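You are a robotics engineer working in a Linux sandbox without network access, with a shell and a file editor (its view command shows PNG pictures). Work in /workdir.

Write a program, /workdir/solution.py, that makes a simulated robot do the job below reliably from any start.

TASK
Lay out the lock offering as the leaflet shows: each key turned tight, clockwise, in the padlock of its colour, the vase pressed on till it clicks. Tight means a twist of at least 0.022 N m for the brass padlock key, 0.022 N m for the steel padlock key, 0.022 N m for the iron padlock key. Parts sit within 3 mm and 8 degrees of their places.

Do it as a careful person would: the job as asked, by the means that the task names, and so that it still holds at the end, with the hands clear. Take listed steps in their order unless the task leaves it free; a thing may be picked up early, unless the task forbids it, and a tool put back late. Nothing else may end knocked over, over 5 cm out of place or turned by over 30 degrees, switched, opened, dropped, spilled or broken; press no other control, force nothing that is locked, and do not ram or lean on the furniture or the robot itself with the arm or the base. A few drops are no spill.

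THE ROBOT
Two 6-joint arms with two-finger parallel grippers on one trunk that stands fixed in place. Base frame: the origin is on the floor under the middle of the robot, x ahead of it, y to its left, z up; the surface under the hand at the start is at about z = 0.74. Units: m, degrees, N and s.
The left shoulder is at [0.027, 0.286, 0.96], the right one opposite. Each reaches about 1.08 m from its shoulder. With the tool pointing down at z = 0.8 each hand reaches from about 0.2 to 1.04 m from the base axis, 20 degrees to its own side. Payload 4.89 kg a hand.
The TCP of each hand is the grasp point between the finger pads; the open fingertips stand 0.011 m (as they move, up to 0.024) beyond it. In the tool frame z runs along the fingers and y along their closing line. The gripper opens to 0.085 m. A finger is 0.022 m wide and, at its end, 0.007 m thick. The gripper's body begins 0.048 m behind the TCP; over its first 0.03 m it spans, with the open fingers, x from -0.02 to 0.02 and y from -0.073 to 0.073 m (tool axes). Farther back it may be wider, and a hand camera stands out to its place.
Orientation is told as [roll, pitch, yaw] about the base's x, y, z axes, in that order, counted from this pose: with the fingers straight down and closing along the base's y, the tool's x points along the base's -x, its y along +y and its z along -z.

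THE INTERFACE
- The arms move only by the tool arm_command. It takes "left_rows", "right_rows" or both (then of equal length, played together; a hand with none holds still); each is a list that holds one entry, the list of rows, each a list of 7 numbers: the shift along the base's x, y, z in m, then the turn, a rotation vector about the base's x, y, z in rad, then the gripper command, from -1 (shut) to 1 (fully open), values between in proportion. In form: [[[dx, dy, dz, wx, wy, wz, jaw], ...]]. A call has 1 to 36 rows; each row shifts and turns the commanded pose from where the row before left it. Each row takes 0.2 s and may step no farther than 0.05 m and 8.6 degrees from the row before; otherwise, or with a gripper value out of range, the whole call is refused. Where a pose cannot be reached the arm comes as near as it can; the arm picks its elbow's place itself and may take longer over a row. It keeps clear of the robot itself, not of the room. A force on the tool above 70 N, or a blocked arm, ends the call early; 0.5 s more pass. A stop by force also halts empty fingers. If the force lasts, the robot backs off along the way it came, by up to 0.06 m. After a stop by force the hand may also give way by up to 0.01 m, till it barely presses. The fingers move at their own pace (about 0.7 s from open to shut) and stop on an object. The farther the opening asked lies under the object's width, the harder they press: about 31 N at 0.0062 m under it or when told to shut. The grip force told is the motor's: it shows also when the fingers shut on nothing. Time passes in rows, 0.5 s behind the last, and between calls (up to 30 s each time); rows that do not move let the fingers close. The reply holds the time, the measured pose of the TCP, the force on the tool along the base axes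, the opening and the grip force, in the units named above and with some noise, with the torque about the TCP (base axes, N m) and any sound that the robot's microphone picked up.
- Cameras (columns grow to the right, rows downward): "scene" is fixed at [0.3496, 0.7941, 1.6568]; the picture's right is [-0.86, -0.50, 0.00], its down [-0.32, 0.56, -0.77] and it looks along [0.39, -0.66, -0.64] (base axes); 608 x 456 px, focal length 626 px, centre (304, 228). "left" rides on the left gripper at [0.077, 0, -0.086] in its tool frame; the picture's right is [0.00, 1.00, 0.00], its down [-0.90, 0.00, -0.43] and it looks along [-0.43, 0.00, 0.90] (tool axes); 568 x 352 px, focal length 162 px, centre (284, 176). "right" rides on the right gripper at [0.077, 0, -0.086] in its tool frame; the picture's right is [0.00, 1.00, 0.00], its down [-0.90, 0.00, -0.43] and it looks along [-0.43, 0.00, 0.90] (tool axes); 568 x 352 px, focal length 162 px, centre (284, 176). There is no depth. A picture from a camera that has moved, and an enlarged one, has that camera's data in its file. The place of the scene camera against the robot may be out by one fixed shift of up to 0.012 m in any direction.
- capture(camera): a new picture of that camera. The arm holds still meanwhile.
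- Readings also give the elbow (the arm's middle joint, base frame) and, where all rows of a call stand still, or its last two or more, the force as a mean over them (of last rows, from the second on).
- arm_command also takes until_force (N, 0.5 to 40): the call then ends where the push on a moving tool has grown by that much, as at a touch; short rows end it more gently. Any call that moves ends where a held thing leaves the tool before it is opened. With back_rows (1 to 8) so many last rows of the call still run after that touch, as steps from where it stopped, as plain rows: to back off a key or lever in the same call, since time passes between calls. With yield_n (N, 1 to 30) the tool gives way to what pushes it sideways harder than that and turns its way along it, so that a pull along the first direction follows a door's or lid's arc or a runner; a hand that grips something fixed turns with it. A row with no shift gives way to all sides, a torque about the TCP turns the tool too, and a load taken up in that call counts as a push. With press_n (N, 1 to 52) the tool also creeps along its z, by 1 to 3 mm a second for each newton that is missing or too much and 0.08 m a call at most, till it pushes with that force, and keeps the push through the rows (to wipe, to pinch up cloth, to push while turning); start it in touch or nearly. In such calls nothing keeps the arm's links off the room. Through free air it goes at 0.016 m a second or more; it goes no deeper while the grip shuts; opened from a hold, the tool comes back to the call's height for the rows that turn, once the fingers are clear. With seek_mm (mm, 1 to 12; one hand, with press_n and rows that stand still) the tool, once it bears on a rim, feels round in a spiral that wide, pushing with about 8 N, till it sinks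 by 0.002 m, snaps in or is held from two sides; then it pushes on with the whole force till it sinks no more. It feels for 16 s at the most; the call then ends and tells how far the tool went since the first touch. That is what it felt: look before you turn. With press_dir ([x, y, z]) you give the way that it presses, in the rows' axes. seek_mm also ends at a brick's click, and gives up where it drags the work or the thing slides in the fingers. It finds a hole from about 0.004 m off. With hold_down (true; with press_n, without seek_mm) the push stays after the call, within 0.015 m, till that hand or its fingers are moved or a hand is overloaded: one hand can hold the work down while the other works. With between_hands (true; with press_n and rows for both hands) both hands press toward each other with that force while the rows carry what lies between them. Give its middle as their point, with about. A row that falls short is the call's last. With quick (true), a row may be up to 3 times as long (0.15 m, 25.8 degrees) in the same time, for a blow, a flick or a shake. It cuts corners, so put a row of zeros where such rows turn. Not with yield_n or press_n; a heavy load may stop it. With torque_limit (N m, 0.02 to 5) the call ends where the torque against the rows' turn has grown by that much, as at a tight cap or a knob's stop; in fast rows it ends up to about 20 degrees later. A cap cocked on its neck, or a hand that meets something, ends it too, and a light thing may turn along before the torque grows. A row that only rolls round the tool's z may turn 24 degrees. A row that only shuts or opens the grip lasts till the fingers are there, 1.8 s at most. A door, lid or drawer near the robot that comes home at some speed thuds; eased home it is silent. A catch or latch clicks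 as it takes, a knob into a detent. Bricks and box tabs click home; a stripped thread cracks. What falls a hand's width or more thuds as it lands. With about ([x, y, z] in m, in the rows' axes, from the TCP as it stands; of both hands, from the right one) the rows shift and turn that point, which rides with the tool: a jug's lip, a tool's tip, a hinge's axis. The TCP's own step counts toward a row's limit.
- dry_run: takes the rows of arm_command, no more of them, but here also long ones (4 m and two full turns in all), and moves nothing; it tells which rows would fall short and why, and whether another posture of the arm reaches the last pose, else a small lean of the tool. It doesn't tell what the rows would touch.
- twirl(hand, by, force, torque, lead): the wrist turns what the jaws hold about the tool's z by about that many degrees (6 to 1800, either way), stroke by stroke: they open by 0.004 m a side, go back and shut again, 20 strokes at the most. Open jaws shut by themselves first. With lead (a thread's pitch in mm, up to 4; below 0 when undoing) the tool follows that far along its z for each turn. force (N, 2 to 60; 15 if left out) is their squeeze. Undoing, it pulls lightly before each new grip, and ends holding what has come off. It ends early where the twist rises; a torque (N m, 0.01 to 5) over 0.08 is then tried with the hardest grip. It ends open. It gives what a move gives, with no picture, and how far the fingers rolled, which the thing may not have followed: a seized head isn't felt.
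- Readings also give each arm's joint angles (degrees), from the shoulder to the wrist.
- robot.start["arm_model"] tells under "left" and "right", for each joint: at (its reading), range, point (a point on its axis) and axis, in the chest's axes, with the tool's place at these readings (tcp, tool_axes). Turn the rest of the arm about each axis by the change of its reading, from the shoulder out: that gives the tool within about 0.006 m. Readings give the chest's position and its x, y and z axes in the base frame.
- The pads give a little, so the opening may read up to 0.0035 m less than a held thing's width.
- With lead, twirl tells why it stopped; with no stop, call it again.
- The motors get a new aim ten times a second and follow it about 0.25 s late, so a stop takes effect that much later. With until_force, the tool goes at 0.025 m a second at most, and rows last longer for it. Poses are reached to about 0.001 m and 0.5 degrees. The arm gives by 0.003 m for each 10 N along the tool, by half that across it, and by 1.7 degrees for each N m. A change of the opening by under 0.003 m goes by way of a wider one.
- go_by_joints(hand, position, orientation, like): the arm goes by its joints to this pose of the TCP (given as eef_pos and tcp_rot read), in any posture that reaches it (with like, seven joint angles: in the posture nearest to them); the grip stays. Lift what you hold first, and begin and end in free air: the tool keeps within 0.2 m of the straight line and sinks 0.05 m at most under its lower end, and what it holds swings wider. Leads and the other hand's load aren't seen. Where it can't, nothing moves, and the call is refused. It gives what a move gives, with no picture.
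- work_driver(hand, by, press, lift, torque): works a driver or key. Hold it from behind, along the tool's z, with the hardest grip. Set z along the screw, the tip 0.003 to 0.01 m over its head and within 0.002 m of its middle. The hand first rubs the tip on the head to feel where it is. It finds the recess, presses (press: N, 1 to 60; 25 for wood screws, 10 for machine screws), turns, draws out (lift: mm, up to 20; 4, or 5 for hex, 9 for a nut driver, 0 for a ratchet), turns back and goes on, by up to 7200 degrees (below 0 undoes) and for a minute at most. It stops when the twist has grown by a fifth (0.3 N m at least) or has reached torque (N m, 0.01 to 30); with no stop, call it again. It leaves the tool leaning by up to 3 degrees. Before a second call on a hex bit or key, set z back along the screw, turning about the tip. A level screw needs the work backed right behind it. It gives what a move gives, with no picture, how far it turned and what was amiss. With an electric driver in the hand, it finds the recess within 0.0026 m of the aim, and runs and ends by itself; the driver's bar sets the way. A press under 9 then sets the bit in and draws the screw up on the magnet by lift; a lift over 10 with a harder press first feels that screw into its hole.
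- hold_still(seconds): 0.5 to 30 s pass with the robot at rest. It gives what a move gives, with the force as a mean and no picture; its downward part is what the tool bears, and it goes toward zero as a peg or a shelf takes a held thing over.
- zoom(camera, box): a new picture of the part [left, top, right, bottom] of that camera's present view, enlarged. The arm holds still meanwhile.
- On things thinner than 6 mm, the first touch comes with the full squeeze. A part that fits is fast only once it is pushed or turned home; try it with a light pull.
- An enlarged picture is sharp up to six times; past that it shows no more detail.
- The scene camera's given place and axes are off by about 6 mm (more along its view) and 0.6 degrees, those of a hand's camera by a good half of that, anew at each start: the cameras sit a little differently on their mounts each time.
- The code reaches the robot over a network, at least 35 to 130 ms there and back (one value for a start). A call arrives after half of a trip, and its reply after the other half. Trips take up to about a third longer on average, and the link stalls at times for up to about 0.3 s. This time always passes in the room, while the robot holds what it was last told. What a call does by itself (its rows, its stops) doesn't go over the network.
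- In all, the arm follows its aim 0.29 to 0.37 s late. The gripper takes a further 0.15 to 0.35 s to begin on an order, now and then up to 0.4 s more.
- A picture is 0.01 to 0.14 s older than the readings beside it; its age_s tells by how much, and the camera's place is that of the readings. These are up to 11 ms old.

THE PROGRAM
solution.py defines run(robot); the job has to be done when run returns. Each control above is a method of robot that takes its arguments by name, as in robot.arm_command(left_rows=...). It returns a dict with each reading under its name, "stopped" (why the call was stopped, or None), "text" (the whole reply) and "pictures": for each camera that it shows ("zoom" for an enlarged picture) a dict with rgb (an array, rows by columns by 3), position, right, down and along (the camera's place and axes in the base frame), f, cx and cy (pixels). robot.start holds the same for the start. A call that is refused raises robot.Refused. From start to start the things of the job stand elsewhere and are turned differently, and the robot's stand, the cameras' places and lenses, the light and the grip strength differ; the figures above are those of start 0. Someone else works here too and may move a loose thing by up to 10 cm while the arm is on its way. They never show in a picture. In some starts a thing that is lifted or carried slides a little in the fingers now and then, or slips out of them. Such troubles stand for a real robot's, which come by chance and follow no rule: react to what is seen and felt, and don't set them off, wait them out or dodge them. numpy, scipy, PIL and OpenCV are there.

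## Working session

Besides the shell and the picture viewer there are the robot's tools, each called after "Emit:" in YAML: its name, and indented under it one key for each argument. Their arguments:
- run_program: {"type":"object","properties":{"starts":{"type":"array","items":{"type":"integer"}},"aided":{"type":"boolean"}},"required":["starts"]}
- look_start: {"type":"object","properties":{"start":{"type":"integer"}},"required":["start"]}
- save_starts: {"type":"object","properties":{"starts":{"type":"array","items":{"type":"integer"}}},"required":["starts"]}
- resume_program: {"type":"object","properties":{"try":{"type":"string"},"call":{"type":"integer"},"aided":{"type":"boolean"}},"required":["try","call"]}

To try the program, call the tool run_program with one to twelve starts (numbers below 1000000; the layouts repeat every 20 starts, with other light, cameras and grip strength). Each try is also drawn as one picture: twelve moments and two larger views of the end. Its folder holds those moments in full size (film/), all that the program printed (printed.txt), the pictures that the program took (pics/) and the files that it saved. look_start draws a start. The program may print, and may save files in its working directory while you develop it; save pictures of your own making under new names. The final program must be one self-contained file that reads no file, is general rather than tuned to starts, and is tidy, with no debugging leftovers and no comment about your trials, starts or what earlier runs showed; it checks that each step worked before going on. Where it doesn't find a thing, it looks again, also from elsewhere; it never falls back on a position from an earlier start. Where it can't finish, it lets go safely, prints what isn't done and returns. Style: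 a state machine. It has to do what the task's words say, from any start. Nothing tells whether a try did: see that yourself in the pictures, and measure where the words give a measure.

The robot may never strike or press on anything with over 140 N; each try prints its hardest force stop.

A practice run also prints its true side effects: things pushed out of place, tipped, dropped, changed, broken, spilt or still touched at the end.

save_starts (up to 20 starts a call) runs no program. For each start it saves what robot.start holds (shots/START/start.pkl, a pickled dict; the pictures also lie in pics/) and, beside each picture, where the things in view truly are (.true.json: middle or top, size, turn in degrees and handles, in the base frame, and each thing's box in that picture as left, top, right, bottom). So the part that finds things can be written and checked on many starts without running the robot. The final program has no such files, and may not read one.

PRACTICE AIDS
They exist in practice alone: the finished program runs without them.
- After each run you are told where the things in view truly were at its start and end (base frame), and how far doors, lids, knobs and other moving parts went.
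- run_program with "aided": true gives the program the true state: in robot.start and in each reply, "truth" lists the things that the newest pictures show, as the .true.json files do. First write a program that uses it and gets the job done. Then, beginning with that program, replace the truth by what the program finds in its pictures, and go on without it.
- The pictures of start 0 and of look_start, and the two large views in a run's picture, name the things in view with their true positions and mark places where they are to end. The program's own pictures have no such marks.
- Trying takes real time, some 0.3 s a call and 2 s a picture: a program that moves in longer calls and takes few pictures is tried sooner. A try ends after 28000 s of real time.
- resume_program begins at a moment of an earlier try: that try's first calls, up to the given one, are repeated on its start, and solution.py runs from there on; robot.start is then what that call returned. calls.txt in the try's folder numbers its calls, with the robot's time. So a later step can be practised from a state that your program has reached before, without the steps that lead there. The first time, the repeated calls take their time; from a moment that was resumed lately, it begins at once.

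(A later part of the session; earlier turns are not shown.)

```bash
cd /workdir && cat src/g_job.py | sed -n 1,380p
```

```text
# --------------------------------------------------------------------------- the job

STEPS = [(PADLOCK, METALS), (KEY, METALS), (CUP, FILLS), (VASE, ('',)), (ROSE, ('',))]
STILL_THERE = 0.36      # the share of its edges that shows a body where it was expected
MOST_TRIES, MOST_SETBACKS, MOST_SEARCHES, MOST_STEPS = 18, 24, 5, 600
KEY_TRAVEL = 180.0      # degrees from where a key goes in to its stop
KEY_TWIST = 0.06        # newton metres that show a key to be at its stop, well over the 0.022 asked
PUSHES = {PADLOCK: 4, KEY: 6, CUP: 4, VASE: 15, ROSE: 6}      # newtons that a part is seated with
# How far a seated part may seem to be off: sideways, upward, tilted and turned.
SEATED = {PADLOCK: (2.6, 2.2, 5, 20), KEY: (6, 4.5, 20, 180), CUP: (2.6, 2.2, 5, 180),
          VASE: (2.6, 2.2, 5, 180), ROSE: (6, 4.2, 20, 180)}
# Sets of views, each as the hand's yaw from its arm's heading, its lean, and the camera's distance.
TWO_SIDES, OTHER_SIDES = [(-45, 0, 185), (45, 10, 185)], [(-115, 15, 200), (0, 25, 200), (115, 15, 200)]


class State(Enum):
    SURVEY = auto()
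    CALIBRATE = auto()
    SEARCH = auto()
    CHOOSE = auto()
    PREPARE = auto()
    PICK = auto()
    BRING = auto()
    PUT = auto()
    VERIFY = auto()
    TIGHTEN = auto()
    STRAIGHTEN = auto()
    DRAG = auto()
    RECOVER = auto()
    REVIEW = auto()
    FINISH = auto()
    DONE = auto()


class Setback(Exception):
    """A step did not go as planned."""


def parking(side):
    return shift(450, SIDES[side] * 520, 1030) @ DOWN


def within_reach(side, pose):
    """The pose, drawn back toward the robot as far as the arm needs."""
    while reserve(side, pose) < 8 and pose[0, 3] > 400:
        pose = shift(-10) @ pose
    return pose


class Job:
    """The state machine; each state is the method of its name and returns the next state."""

    def __init__(self, robot):
        self.robot, self.world = robot, World()
        self.arms = {side: Arm(robot, side) for side in SIDES}
        self.arm = self.arms['left']
        self.part = self.plan = None
        self.grasp = None           # the tool's pose in the frame of the part that it holds
        self.wide_views, self.calibrated = [], False
        self.tiles = []             # points still to look at for a part that is missing
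        self.doubted = []           # bodies to look at again before going on
        self.turns = Counter()      # how far each key has been turned in its padlock
        self.tries, self.setbacks, self.searches, self.trims = Counter(), Counter(), Counter(), Counter()
        self.detours = self.reviews = 0

    def run(self):
        state = State.SURVEY
        for step in itertools.count():
            if step == MOST_STEPS:
                state = State.FINISH
            try:
                state = getattr(self, state.name.lower())()
            except (Setback, self.robot.Refused, ValueError) as trouble:
                name = self.part.name if self.part else 'the search'
                print(f'{name}, {state.name.lower()}: {trouble}')
                self.setbacks[name] += 1
                hopeless = self.setbacks[name] > MOST_SETBACKS
                state = State.DONE if state is State.FINISH else State.FINISH if hopeless else State.RECOVER
            if state is State.DONE:
                return self.report()

    def report(self):
        undone = [f'{colour} {shape.name}'.strip() for shape, colours in STEPS for colour in colours
                  if not self.is_done(self.world.find(shape, colour))]
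        print('Not done: ' + ', '.join(undone) if undone else 'The lock offering is laid out.')

    @staticmethod
    def is_done(part):
        return bool(part and part.base and (part.fast or part.shape not in (KEY, VASE)))

    # ----- moving

    @property
    def load(self):
        """The held part in the tool's frame."""
        return None if self.grasp is None else Body(self.part.shape, inverse(self.grasp))

    @property
    def idle(self):
        return next(arm for arm in self.arms.values() if arm is not self.arm)

    def send_idle(self, target):
        """Move the idle arm, if there is a way; tells whether it is at the target."""
        if gap_between(self.idle.pose, target) > 20:
            self.idle.opening = FULL_OPENING
            self.idle.follow(route(self.world, self.idle, target, FULL_OPENING) or [])
        return gap_between(self.idle.pose, target) < 20

    def park_idle(self):
        if not self.send_idle(parking(self.idle.side)):
            raise Setback('the idle arm is in the way')

    def follow(self, poses, **options):
        """Move the working arm; tells whether a stop that was asked for came."""
        stopped = self.arm.follow(poses, **options)
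        if self.load:
            self.world.move(self.part, self.arm.pose @ self.load.pose)
            if self.arm.width < max(1.5, 0.7 * self.plan.hold.width):
                self.grasp = None
                raise Setback('it slipped out of the fingers')
        if stopped and not options:
            raise Setback(f'the arm stopped ({stopped})')
        return bool(stopped)

    def move(self, pose, step=25.0, **options):
        return self.follow(straight_way(self.arm.side, self.arm.pose, pose, step), **options)

    def settle(self, pose):
        """Go to a pose nearby and trim what the move leaves over."""
        for _ in range(5):
            if (gap_between(self.arm.pose, pose) < 0.45
                    and np.linalg.norm(rotation_between(self.arm.pose, pose)) < 0.6):
                break
            self.move(pose, 12)

    def try_travel(self, target, opening=FULL_OPENING):
        """Go over everything to a target, if there is a way."""
        if gap_between(self.arm.pose, target) > 80:
            self.park_idle()
        if not self.load:
            self.arm.opening = opening
        way = route(self.world, self.arm, target, self.arm.width if self.load else opening,
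                    self.load, [self.part, *self.world.riders(self.part)] if self.load else [])
        if way:
            self.follow(way)
            if gap_between(self.arm.pose, target) > 12:
                raise Setback('the arm fell short')
        return bool(way)

    def travel(self, target, opening=FULL_OPENING):
        if not self.try_travel(target, opening):
            raise Setback('there is no clear way')

    def rise(self):
        """Straight up, gently at first, till the hand and its load are over the loose parts."""
        start = self.arm.pose
        low = lowest(self.arm.side, start[None], self.arm.width, self.load)[0]
        height = self.world.ground(start[:3, 3]) + HOVER - low if self.world.dish else 0
        if height > 5:
            height = max(height, HOVER - 15)
            self.follow([shift(z=z) @ start for z in (2, 5, 10, 16, 24, 36, (36 + height) / 2, height)])

    def let_go(self):
        self.grasp = None
        self.arm.grip(max(self.plan.hold.opening, self.arm.width + 6))
        self.rise()

    # ----- looking

    def arm_for(self, point):
        """The working arm if it reaches a point with ease, else the nearer one."""
        distance = {side: np.linalg.norm((point - SHOULDER * [1, SIDES[side], 1])[:2]) for side in SIDES}
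        return self.arm.side if distance[self.arm.side] < 860 else min(distance, key=distance.get)

    def inspect(self, point, span, but=(), wishes=TWO_SIDES, side=None):
        """Close views of a point from several sides."""
        self.arm = self.arms[side or self.arm_for(point)]
        views = []
        for *wish, distance in wishes:
            poses = (pose for farther in (0, 70, 160) for pose in viewpoints(
                self.world, self.arm.side, point, distance + farther, wish, views, but)[:4])
            if any(self.try_travel(pose) for pose in poses):
                views.append(self.arm.look(point, span))
        if not views:
            raise Setback('there is no place to look from')
        return views

    def track(self, body, views, spread=LEVEL, tolerances=COARSE):
        """Refit a body near its last pose; tells whether it is still there."""
        others = self.world.bodies(body)
        fitted = fit(body, views, spread, others, tolerances)
        there = support(fitted, views, others) > STILL_THERE
        if there:
            self.world.move(body, fitted.pose)
        return there

    def look_across(self, point):
        """The idle hand's view of a point under the working hand, in a list that may be empty."""
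        side = self.idle.side
        pose = shift(point[0] - 40, point[1] + SIDES[side] * 360, self.world.table + 270) @ DOWN
        if not self.send_idle(within_reach(side, pose)):
            return []
        view = self.idle.look(point, 90)
        view.screens.append(Body(hand_shape(round(self.arm.width)), self.arm.pose))
        return [view]

    def track_load(self, view, doubtful=False):
        """Find how the part lies in the fingers now. The idle hand looks too if it seems to have slid,
        and always at the rose, whose round head can swivel any way between the pads."""
        part, axes, others = self.part, view.tool[:3, :3], self.world.bodies(self.part)
        swivels = part.shape is ROSE
        expected = Body(part.shape, self.arm.pose @ self.load.pose)
        views = [view]
        body = fit(expected, views, (1.0, 0.4, 1.0, 1.5, 4, 1.5), others, axes=axes)
        if swivels or doubtful or support(body, views, others) < 0.6:
            pinch, angles = carry(expected.pose, self.plan.hold.height * Z), range(-24, 25, 6)
            slides = [shift(z=-drop) @ turn_about(pinch, axes @ (x, y, 0))
                      for drop, x, y in itertools.product((0, 4, 8), angles if swivels else (0,), angles)]
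            guesses = [Body(part.shape, slide @ expected.pose) for slide in slides]
            slid = self.best_slide(body, guesses, views, axes)
            if swivels or doubtful or slid is not body:
                views += self.look_across(expected.middle)
                body = fit(expected, views, (1.0, 0.4, 1.0, 1.5, 4, 1.5), others, axes=axes)
                body = self.best_slide(body, guesses, views, axes)
        if support(body, views, others) > 0.3:
            part.pose, self.grasp = body.pose, inverse(body.pose) @ self.arm.pose

    def best_slide(self, body, guesses, views, axes):
        """The best fit from the guesses if it is clearly better than the body, else the body."""
        others = self.world.bodies(self.part)
        guesses = sorted(guesses, key=lambda guess: -merit(guess, views, others, 1.0))[:6]
        slid, _ = best_fit(guesses, views, (2, 1, 2, 5, 8, 3), others, tolerances=COARSE, axes=axes)
        margin = 0.05 * evidence(body, views, others)[1]
        return slid if merit(slid, views, others) > merit(body, views, others) + margin else body

    def identify(self, views, point, shapes, reach, but=()):
        """The body that the views show near a point, or None; in doubt, more views are added."""
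        body, score = recognise(self.world, views, point, shapes, reach, but)
        if GLIMPSED < score < SURE:
            views += self.inspect(body.middle, 100, but, OTHER_SIDES)
            body, score = recognise(self.world, views, body.middle, shapes, 25, but)
        return body if score > SEEN else None

    def look_wide(self, centre, offsets):
        """A wide view with each hand from each offset ahead of a centre."""
        views = []
        for side in sorted(SIDES, key=lambda side: side != self.arm.side):
            self.arm = self.arms[side]
            for ahead, aside, height in offsets:
                place = centre[0] + ahead, centre[1] + SIDES[side] * aside, self.world.table + height
                if self.try_travel(within_reach(side, shift(*place) @ DOWN)):
                    views.append(self.arm.capture())
        return views

    # ----- finding things

    def survey(self):
        """Find the board, the leaflet and the dish, and take wide views of the table."""
        world = self.world
        round_ = self.searches['table'] % 3
        self.searches['table'] += 1
        if not world.board:
            world.board = find_board(self.look_wide((610 + 90 * round_, 0), [(0, 200, 310)]), world.table)
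        if not world.board:
            raise Setback('the board is not in sight')
        offsets = [[(-125, 230, 310), (140, 230, 310)], [(-220, 120, 230), (10, 330, 230), (200, 330, 290)],
                   [(-230, 330, 280), (-30, 100, 290), (190, 130, 320)]][round_]
        views = self.wide_views = self.look_wide(world.board.pose[:3, 3], offsets)
        world.board.pose = (find_board(views, world.table) or world.board).pose
        world.leaflet = find_leaflet(views, world.board)
        world.wall = Body(WALL, shift(world.board.pose[0, 3] + WALL_BEHIND_BOARD, 0, world.table))
        self.locate_dish()
        return State.SEARCH if self.calibrated else State.CALIBRATE

    def locate_dish(self):
        world = self.world
        if self.calibrated and self.track(world.dish, self.inspect(world.dish.middle, 190, world.bodies())):
            return
        near = np.r_[(world.dish or world.board).pose[:2, 3], world.table + BOARD_HEIGHT]
        view = min(self.wide_views,
                   key=lambda view: np.linalg.norm(view.project(near) - view.size * (0.5, 0.3)))
        dish, score = find_dish(view, near, 140)
        if score < 0.3 - 0.01 * len(world.riders(world.dish)):
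            raise Setback('the dish is not in sight')
        if not world.dish:
            world.dish = dish
        elif world.riders(world.dish):
            world.move(world.dish, min((dish.pose @ turn(Z, third) for third in (0, 120, 240)),
                                       key=lambda pose: abs(wrap(yaw_of(pose) - yaw_of(world.dish.pose)))))
        else:
            world.dish.pose = dish.pose

    def calibrate(self):
        """Find how each camera sits on its hand, from views of the empty dish."""
        world = self.world
        wishes = [(0, -20, 330), (-100, 0, 200), (0, 20, 165), (100, 0, 200), (40, 20, 380)]
        for side in sorted(SIDES, key=lambda side: side != self.arm.side):
            views = self.inspect(world.dish.pose[:3, 3] + DISH_FLOOR * Z, 190, [world.dish], wishes, side)
            dish = world.dish
            for tolerances in ((5, 3.5, 2.5, 1.6), COARSE):
                dish = fit(dish, views, STANDING, (), tolerances, calibrate=True)
            if support(dish, views) < 0.45:
                self.arm.mount_error = IDENTITY
                raise Setback('the dish does not fit its pictures')
            world.dish.pose = dish_turn(dish, views[0]).pose
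        world.board = fit(world.board, self.wide_views, LEVEL, world.bodies(world.board), (3, 2, 1))
        world.leaflet = fit(world.leaflet, self.wide_views, LEVEL, (), (3, 2))
        self.calibrated = True
        return State.SEARCH

    def missing(self):
        return [shape for shape, colours in STEPS if len(self.world.all_of(shape)) < len(colours)]

    def add(self, body, views):
        part = Part(body.shape, body.pose)
        part.note_colour(views, self.world.bodies())
        self.world.parts.append(part)

    def search_rack(self):
        world = self.world
        slots = [Body(KEY, world.board.pose @ slot) for slot in RACK_SLOTS]
        views = self.inspect(slots[1].middle, 140, [world.board])
        self.track(world.board, views)
        for slot in RACK_SLOTS:
            key = Body(KEY, world.board.pose @ slot)
            if all(gap_between(key.pose, other.pose) > 20 for other in world.all_of(KEY)):
                key = fit(key, views, (8, 8, 0.3, 2, 2, 8), world.bodies(), COARSE)
                if support(key, views, world.bodies()) > 0.45:
                    self.add(key, views)

    def search(self):
        """Look closely at each spot that nothing known explains, then at the tiles that are left,
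        till all parts are found."""
        world = self.world
        if KEY in self.missing():
            self.search_rack()
        tried = []
        while self.missing() and len(tried) < 30:
            candidates = [(score - np.linalg.norm(point - self.arm.pose[:3, 3]) / 3000, point)
                          for view in self.wide_views for score, point in spots(world, view)
                          if all(np.linalg.norm((point - other)[:2]) > 22 for other in tried)]
            if not candidates and not self.tiles:
                break
            point = max(candidates, key=lambda entry: entry[0])[1] if candidates else self.tiles.pop(0)
            views = self.inspect(point, 125 if candidates else 150)
            body = self.identify(views, point, self.missing(), 32 if candidates else 45)
            tried.append(body.middle if body else point)
            if body:
                self.add(body, views)
        return State.CHOOSE

    def verify(self):
        """Look for the part round its last place, twice if need be; if it is gone, search anew."""
        world, part = self.world, self.part
        point = np.r_[part.middle[:2], min(part.middle[2], world.ground(part.middle) + 35)]
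        for wishes in (TWO_SIDES, OTHER_SIDES):
            views = self.inspect(point, 150, [part, *world.riders(part)], wishes)
            if world.dish_distance(point) < DISH_FLOOR_RADIUS and not self.track(world.dish, views):
                continue
            body = self.refind(part, views, point)
            if body:
                strayed = gap_between(body.pose, part.pose) > 15
                world.move(part, body.pose)
                part.note_colour(views, world.bodies(part))
                if strayed:
                    self.doubt_others(views)
                return self.judge()
        print(f'{part.name}: not where it was')
        world.remove(part)
        self.tiles = tiles_round(world, point)
        return State.SURVEY

    def doubt_others(self, views):
        """Note the other parts that the views should show and do not; they may have been hit."""
        for other in self.world.parts:
            found, total = evidence(other, views, self.world.bodies(other), 0.8)
            if other is not self.part and total > 30 and found < STILL_THERE * total:
                self.doubted.append(other)

    def refind(self, part, views, point):
```

```bash
cd /workdir && cat src/g_job.py | sed -n 381,710p
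```

```text
        """The part as the views show it: at its last pose if that fits well, else anywhere near."""
        world, place = self.world, self.home(part)
        if place and part.shape is KEY and self.near(part, place) and not self.track(place.base, views):
            self.doubted.append(place.base)
        others = world.bodies(part)
        turns = (IDENTITY, turn(Z, 180)) if part.shape is PADLOCK else (IDENTITY,)
        body, score = best_fit([Body(part.shape, part.pose @ other) for other in turns],
                               views, RESTING, others, tolerances=COARSE)
        if self.is_seated(part, body.pose) and score > (0.45 if part.shape is KEY else 0.5):
            return body
        if credit(body, views, others) < SURE:
            other = self.identify(views, point, [part.shape], 45, [part])
            body = fit(body, views, RESTING, others)
            if other and merit(other, views, others) > merit(body, views, others):
                return other
            if credit(body, views, others) < (GLIMPSED if self.is_seated(part, body.pose) else SEEN):
                return other
        return body if self.is_seated(part, body.pose) else settled(world, body, views, others)

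    # ----- deciding

    def home(self, part):
        """The part's place in the offering; None while what it goes on is not there."""
        world = self.world
        if part.shape is KEY:
            place = Place(shift(z=PADLOCK_HEIGHT - KEY_DEPTH), world.find(PADLOCK, part.colour), KEY_DEPTH)
        elif part.shape is ROSE:
            place = Place(shift(z=ROSE_SEAT), world.find(VASE), 23)
        elif part.shape is VASE:
            return Place(shift(z=VASE_SEAT), world.dish, 9.5)
        else:
            return Place(seat_frame(part.colour), world.dish, 7) if part.colour else None
        return place if self.is_done(place.base) else None

    def choose(self):
        """Take up the first thing in the leaflet's order that is not done."""
        world = self.world
        self.part = None
        while self.doubted:
            body = self.doubted.pop()
            if body in world.parts:
                self.part = body
                return State.VERIFY
            if body in (world.dish, world.board):
                return State.SURVEY
        for shape, colours in STEPS:
            for lost in self.missing():
                if self.searches[lost.name] < (MOST_SEARCHES if lost is shape else 2):
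                    self.searches[lost.name] += 1
                    self.tiles = self.tiles or tiles_round(world, world.dish.middle)
                    return State.SURVEY
            world.name_colours(shape, colours)
            waiting = [part for part in world.all_of(shape) if not self.is_done(part)
                       and self.home(part) and self.tries[part.name] < MOST_TRIES]
            if waiting:
                self.part = min(waiting, key=lambda part: (not part.base, self.tries[part.name] // 3))
                self.tries[self.part.name] += 1
                if not self.part.base and self.is_seated(self.part, self.part.pose):
                    return State.VERIFY
                return State.TIGHTEN if shape is KEY and self.part.base else State.PREPARE
        return State.REVIEW

    def misfit(self, part, pose):
        """How far the part at a pose is from its place: sideways, upward, tilted and turned."""
        offset = inverse(self.home(part).pose) @ pose
        turned = wrap(yaw_of(offset), 360 / part.shape.symmetry) if part.shape.symmetry < 24 else 0.0
        mark = {ROSE: ROSE_HEAD * Z, KEY: BOW_HEIGHT * Z}.get(part.shape, part.shape.middle)
        miss = carry(offset, mark) - mark
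        return np.linalg.norm(miss[:2]), miss[2], tilt_of(offset), turned

    def is_seated(self, part, pose):
        return bool(self.home(part)) and np.all(np.abs(self.misfit(part, pose)) < SEATED[part.shape])

    @staticmethod
    def near(body, place):
        return np.linalg.norm((body.middle - carry(place.pose, body.shape.middle))[:2]) < 6

    def judge(self):
        """Decide from the part's measured pose whether it is seated, and what it needs next."""
        part, place = self.part, self.home(self.part)
        locked_in = place and self.turns[part.name] > 20 and self.near(part, place)
        if not locked_in and not self.is_seated(part, part.pose):
            part.base, part.fast = None, False
            return State.CHOOSE
        aside, above, tilt, turned = self.misfit(part, part.pose)
        part.base = place.base
        if part.shape in (KEY, ROSE):
            part.pose = place.pose @ turn(Z, yaw_of(inverse(place.pose) @ part.pose))
        print(f'{part.name}: {aside:.1f} mm off, {above:.1f} mm up, tilted {tilt:.1f}, turned {turned:.1f}')
        if part.shape is KEY:
            self.turns[part.name] += wrap(-turned - self.turns[part.name], 180)
            part.fast &= self.turns[part.name] > KEY_TRAVEL - 12
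            if part.fast:
                self.part = part.base
                return self.judge()
        if part.shape is PADLOCK and (abs(turned) > 3 or aside > 1.9) and self.trims[part.name] < 3:
            self.trims[part.name] += 1
            return State.STRAIGHTEN
        return State.CHOOSE

    def prepare(self):
        """Plan the way to the part's place. Failing that, plan to bring it to a rest from which that
        can be reached, to set aside what lies by it or by its place, or to drag it free."""
        world, part, home = self.world, self.part, self.home(self.part)
        tries, colour_known = self.tries[part.name], part.shades or part.shape is not CUP
        direct = plan_transfer(world, part, [home]) if colour_known else None
        tipped = tilt_of(part.pose) > 45 and part.shape is not ROSE
        awkward = not direct or (tipped or direct.hold.cost > SPARE_COST) and tries < 7
        self.plan = (plan_rest(world, part) if awkward else None) or direct
        if not self.plan or tries > 4:
            self.part, self.plan = plan_clearing(world, part, home) or (part, self.plan)
        self.plan = self.plan or plan_drag(world, part)
        if not self.plan:
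            raise Setback('no grasp on it is clear')
        return State.DRAG if self.plan.hold is FINGERTIP else State.PICK

    # ----- handling

    def reach_for(self, out):
        """Come over the part, look at it once more, and go to the planned grasp by way of out."""
        part, plan = self.part, self.plan
        planned = part.pose @ plan.grasp
        self.arm = self.arms[plan.side]
        self.travel(shift(*out + HOVER * Z) @ planned, plan.hold.opening)
        marker = part.base if part.shape is KEY and part.base else part
        if not self.track(marker, [self.arm.look(marker.middle, 85)]) and not out.any():
            raise Setback('it is not where it was')
        tool = part.pose @ plan.grasp
        if gap_between(tool, planned) > 5:
            raise Setback('it has moved')
        part.failed_grasps.append(tool)
        for offset in [out + 30 * Z, out, 1.5 * Z] if out.any() else [30 * Z]:
            if self.move(shift(*offset) @ tool, 6, until_force=6):
                raise Setback('something is in the way')
        self.settle(shift(*offset) @ tool)
        sink = 2.5 * plan.hold.flat
        touched = self.move(shift(z=-sink) @ tool, 3.5, until_force=4)
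        if touched and (self.arm.pose - tool)[2, 3] > sink - 0.5:
            raise Setback('the fingers met something')
        self.settle(shift(z=(self.arm.pose - tool)[2, 3] + 0.7) @ tool if sink else tool)

    def take_hold(self):
        self.reach_for(way_out(self.world, self.part))
        self.arm.grip(0)
        if not max(1.5, self.plan.hold.width - 4.2) < self.arm.width < self.plan.hold.width + 3:
            raise Setback(f'the fingers closed to {self.arm.width:.1f} mm')
        self.part.failed_grasps.pop()

    def pick(self):
        part = self.part
        self.take_hold()
        self.grasp = inverse(part.pose) @ self.arm.pose
        part.base, part.fast = None, False
        self.turns[part.name] = self.detours = 0
        out = way_out(self.world, part)
        if out.any():
            self.move(shift(*out) @ self.arm.pose, 4)
        self.rise()
        return State.BRING

    def drag(self):
        """Draw the part out of its corner under a fingertip."""
        part, step = self.part, (self.plan.place.pose - self.part.pose)[:3, 3]
        self.reach_for(step)
        self.move(shift(z=-8) @ self.arm.pose, 1, until_force=3)
        way = straight_way(self.arm.side, self.arm.pose, shift(*step) @ self.arm.pose, 2)
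        self.follow(way, press_n=4, press_dir=[0, 0, -1])
        self.world.move(part, shift(*step) @ part.pose)
        self.rise()
        return State.VERIFY

    def bring(self):
        """Carry the part over its place, and look at both."""
        place = self.plan.place
        for _ in range(3):
            plan = plan_release(self.world, self.part, self.plan, self.grasp, [place])
            if not plan:
                raise Setback('it cannot be put there as it lies in the fingers')
            self.grasp = plan.grasp
            self.travel(shift(z=HOVER) @ place.pose @ self.grasp)
            self.track_load(self.arm.look(self.part.middle, 80))
            span = 90 if place.base in self.world.parts else 170
            if place.base and not self.track(place.base, [self.arm.look(place.pose[:3, 3], span)]):
                self.doubted.append(place.base)
                raise Setback(f'the {place.base.shape.name} is not where it was')
            if gap_between(self.arm.pose, shift(z=HOVER) @ place.pose @ self.grasp) < 6:
                break
        return State.PUT

    def lower(self, attempt):
        """Line the part up just over its place and let it down; tells how far above it stays."""
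        part, place = self.part, self.plan.place
        over = shift(z=place.entry + 4)
        if self.move(over @ place.pose @ self.grasp, 6, until_force=5):
            return np.inf
        view = self.arm.look((part.middle + place.pose[:3, 3]) / 2, 95)
        self.track_load(view, doubtful=attempt > 0)
        if np.linalg.norm(rotation_between(part.pose, place.pose)) > 5 and not np.isfinite(
                grasp_costs(self.world, self.arm.side, part, place.pose, self.grasp[None], self.plan.hold)):
            raise Setback('it has swivelled in the fingers')
        if place.base:
            self.track(place.base, [view], (0.3, 0.3, 0.1, 0.1, 0.1, 0.5), FINE)
        seat = place.pose @ self.grasp
        self.settle(over @ seat)
        push = PUSHES[part.shape] if place.base else 3
        self.move(shift(z=-push / 3 - 1) @ seat, 1.5, until_force=push)
        if attempt > 1 and place.entry and (self.arm.pose - seat)[2, 3] > 2:
            self.follow([], rest=4, press_n=max(push, 6), seek_mm=4, press_dir=[0, 0, -1])
        return (self.arm.pose - seat)[2, 3]

    def put(self):
        part, place = self.part, self.plan.place
        pressing = part.shape is VASE and place.base is self.world.dish
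        self.arm.sounds.clear()
        for attempt in range(4):
            above = self.lower(attempt)
            clicked = any('snap' in sound or 'click' in sound for sound in self.arm.sounds)
            if clicked if pressing else above < (0.38 * place.entry or 8):
                break
            self.follow([shift(z=z) @ self.arm.pose for z in (2, 5, 9)])
        else:
            raise Setback(f'it stays {above:.1f} mm above its place')
        part.fast = pressing
        self.let_go()
        self.world.move(part, place.pose)
        return State.VERIFY

    def tighten(self):
        """Press the key home and give it one stroke clockwise; near the end in small steps, till the
        twist is there."""
        key, left = self.part, KEY_TRAVEL - self.turns[self.part.name]
        self.plan = plan_stroke(self.world, key, max(30.0, left + 18), self.arm.side)
        if not self.plan:
            raise Setback('no grasp on it is clear')
        self.take_hold()
        self.move(shift(z=-6) @ self.arm.pose, 0.6, until_force=3)
        start, swing = self.arm.pose, self.plan.swing
        axle = carry(start @ inverse(self.plan.grasp), (0, 0, BOW_HEIGHT))

        def swung():
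            return swing / 2 + wrap(-yaw_of(self.arm.pose @ inverse(start)) - swing / 2)

        free = float(np.clip(left - 10, 0, swing))
        angles = np.r_[np.arange(free, 0, -5.0)[::-1], np.arange(free + 0.8, swing, 0.8)]
        self.follow([turn_about(axle, Z, -angle) @ start for angle in angles], rest=0, torque_limit=0.08)
        twist = self.arm.twist(axle)
        for _ in range(40):
            if twist > KEY_TWIST or swung() > swing - 1:
                break
            self.follow([turn_about(axle, Z, -0.5) @ self.arm.pose])
            twist = self.arm.twist(axle)
        key.pose = turn_about(axle, Z, -swung()) @ key.pose
        key.fast = twist > KEY_TWIST
        self.turns[key.name] += swung()
        print(f'{key.name}: turned by {swung():.0f} degrees, to a twist of {twist:.3f} N m')
        self.let_go()
        return State.VERIFY

    def straighten(self):
        """Set a padlock that its key has dragged round back in line with its seat."""
        part, place = self.part, self.home(self.part)
        self.plan = plan_transfer(self.world, part, [place])
        if not self.plan:
            return State.CHOOSE
        correction = shift(z=0.5) @ place.pose @ inverse(part.pose)
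        self.take_hold()
        self.follow(straight_way(self.arm.side, self.arm.pose, correction @ self.arm.pose, 0.5, 1.5))
        self.world.move(part, place.pose)
        self.let_go()
        return State.VERIFY

    def recover(self):
        """After a setback: put down what is held, get clear, and look again."""
        world, part = self.world, self.part
        if self.load:
            self.rise()
            spots = free_spots(world, part)
            upright = [place for spot in spots for place in upright_places(world, part, spot)]
            lying = [place for spot in spots for place in lying_places(part.shape, spot)]
            first, second = (lying, upright) if part.shape is ROSE else (upright, lying)
            plan = (plan_release(world, part, self.plan, self.grasp, first)
                    or plan_release(world, part, self.plan, self.grasp, second))
            if plan and self.detours < 3:
                self.plan, self.detours = plan, self.detours + 1
                return State.BRING
        self.get_clear()
        if part and self.setbacks[part.name] % 3 == 2:
            self.doubted += [other for other in world.parts if other is not part and not other.fast
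                             and gap_between(other.pose, part.pose) < 160]
        return State.VERIFY if part else State.SURVEY

    def get_clear(self):
        """Set down what is held where the hand is, open the fingers and rise."""
        if self.load:
            self.move(shift(z=self.world.table - self.arm.pose[2, 3]) @ self.arm.pose, 3, until_force=3)
        if self.arm.opening == 0:
            self.let_go()
        self.rise()

    # ----- ending

    def review(self):
        """Look over the whole dish, and go back to whatever does not seem to be in its place."""
        world = self.world
        self.reviews += 1
        if self.reviews > 3:
            return State.FINISH
        views = self.inspect(world.dish.pose[:3, 3] + 40 * Z, 190, world.bodies(),
                             [(-70, 5, 200), (0, -10, 200), (70, 5, 200)])
        if not self.track(world.dish, views):
            return State.SURVEY
        for part in world.riders(world.dish):
            if part.fast:
                continue
            seen = fit(part, views, STANDING, world.bodies(part), COARSE)
            turned = part.shape.symmetry < 24 and abs(yaw_of(seen.pose @ inverse(part.pose))) > 4
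            moved = gap_between(seen.pose, part.pose) > (5 if part.shape is ROSE else 2)
            if turned or moved or support(seen, views, world.bodies(part)) < STILL_THERE:
                self.doubted.append(part)
        return State.CHOOSE if self.doubted else State.FINISH

    def finish(self):
        self.get_clear()
        self.park_idle()
        self.travel(parking(self.arm.side))
        return State.DONE


def run(robot):
    Job(robot).run()
```

View /tmp/ends.png

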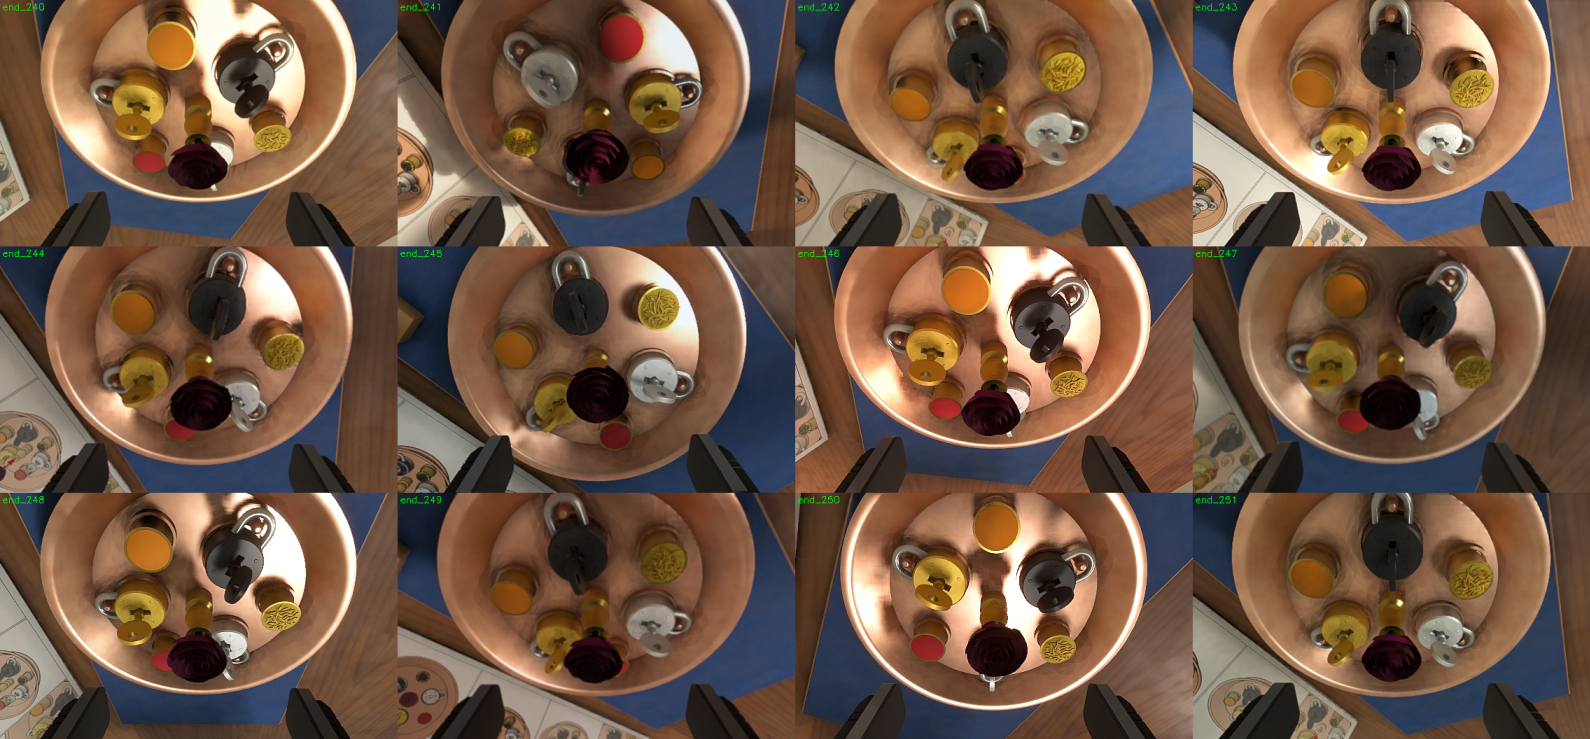

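```bash
cd /workdir && cp solution.py dev/clean_034.py
```

```text
(no output)
```

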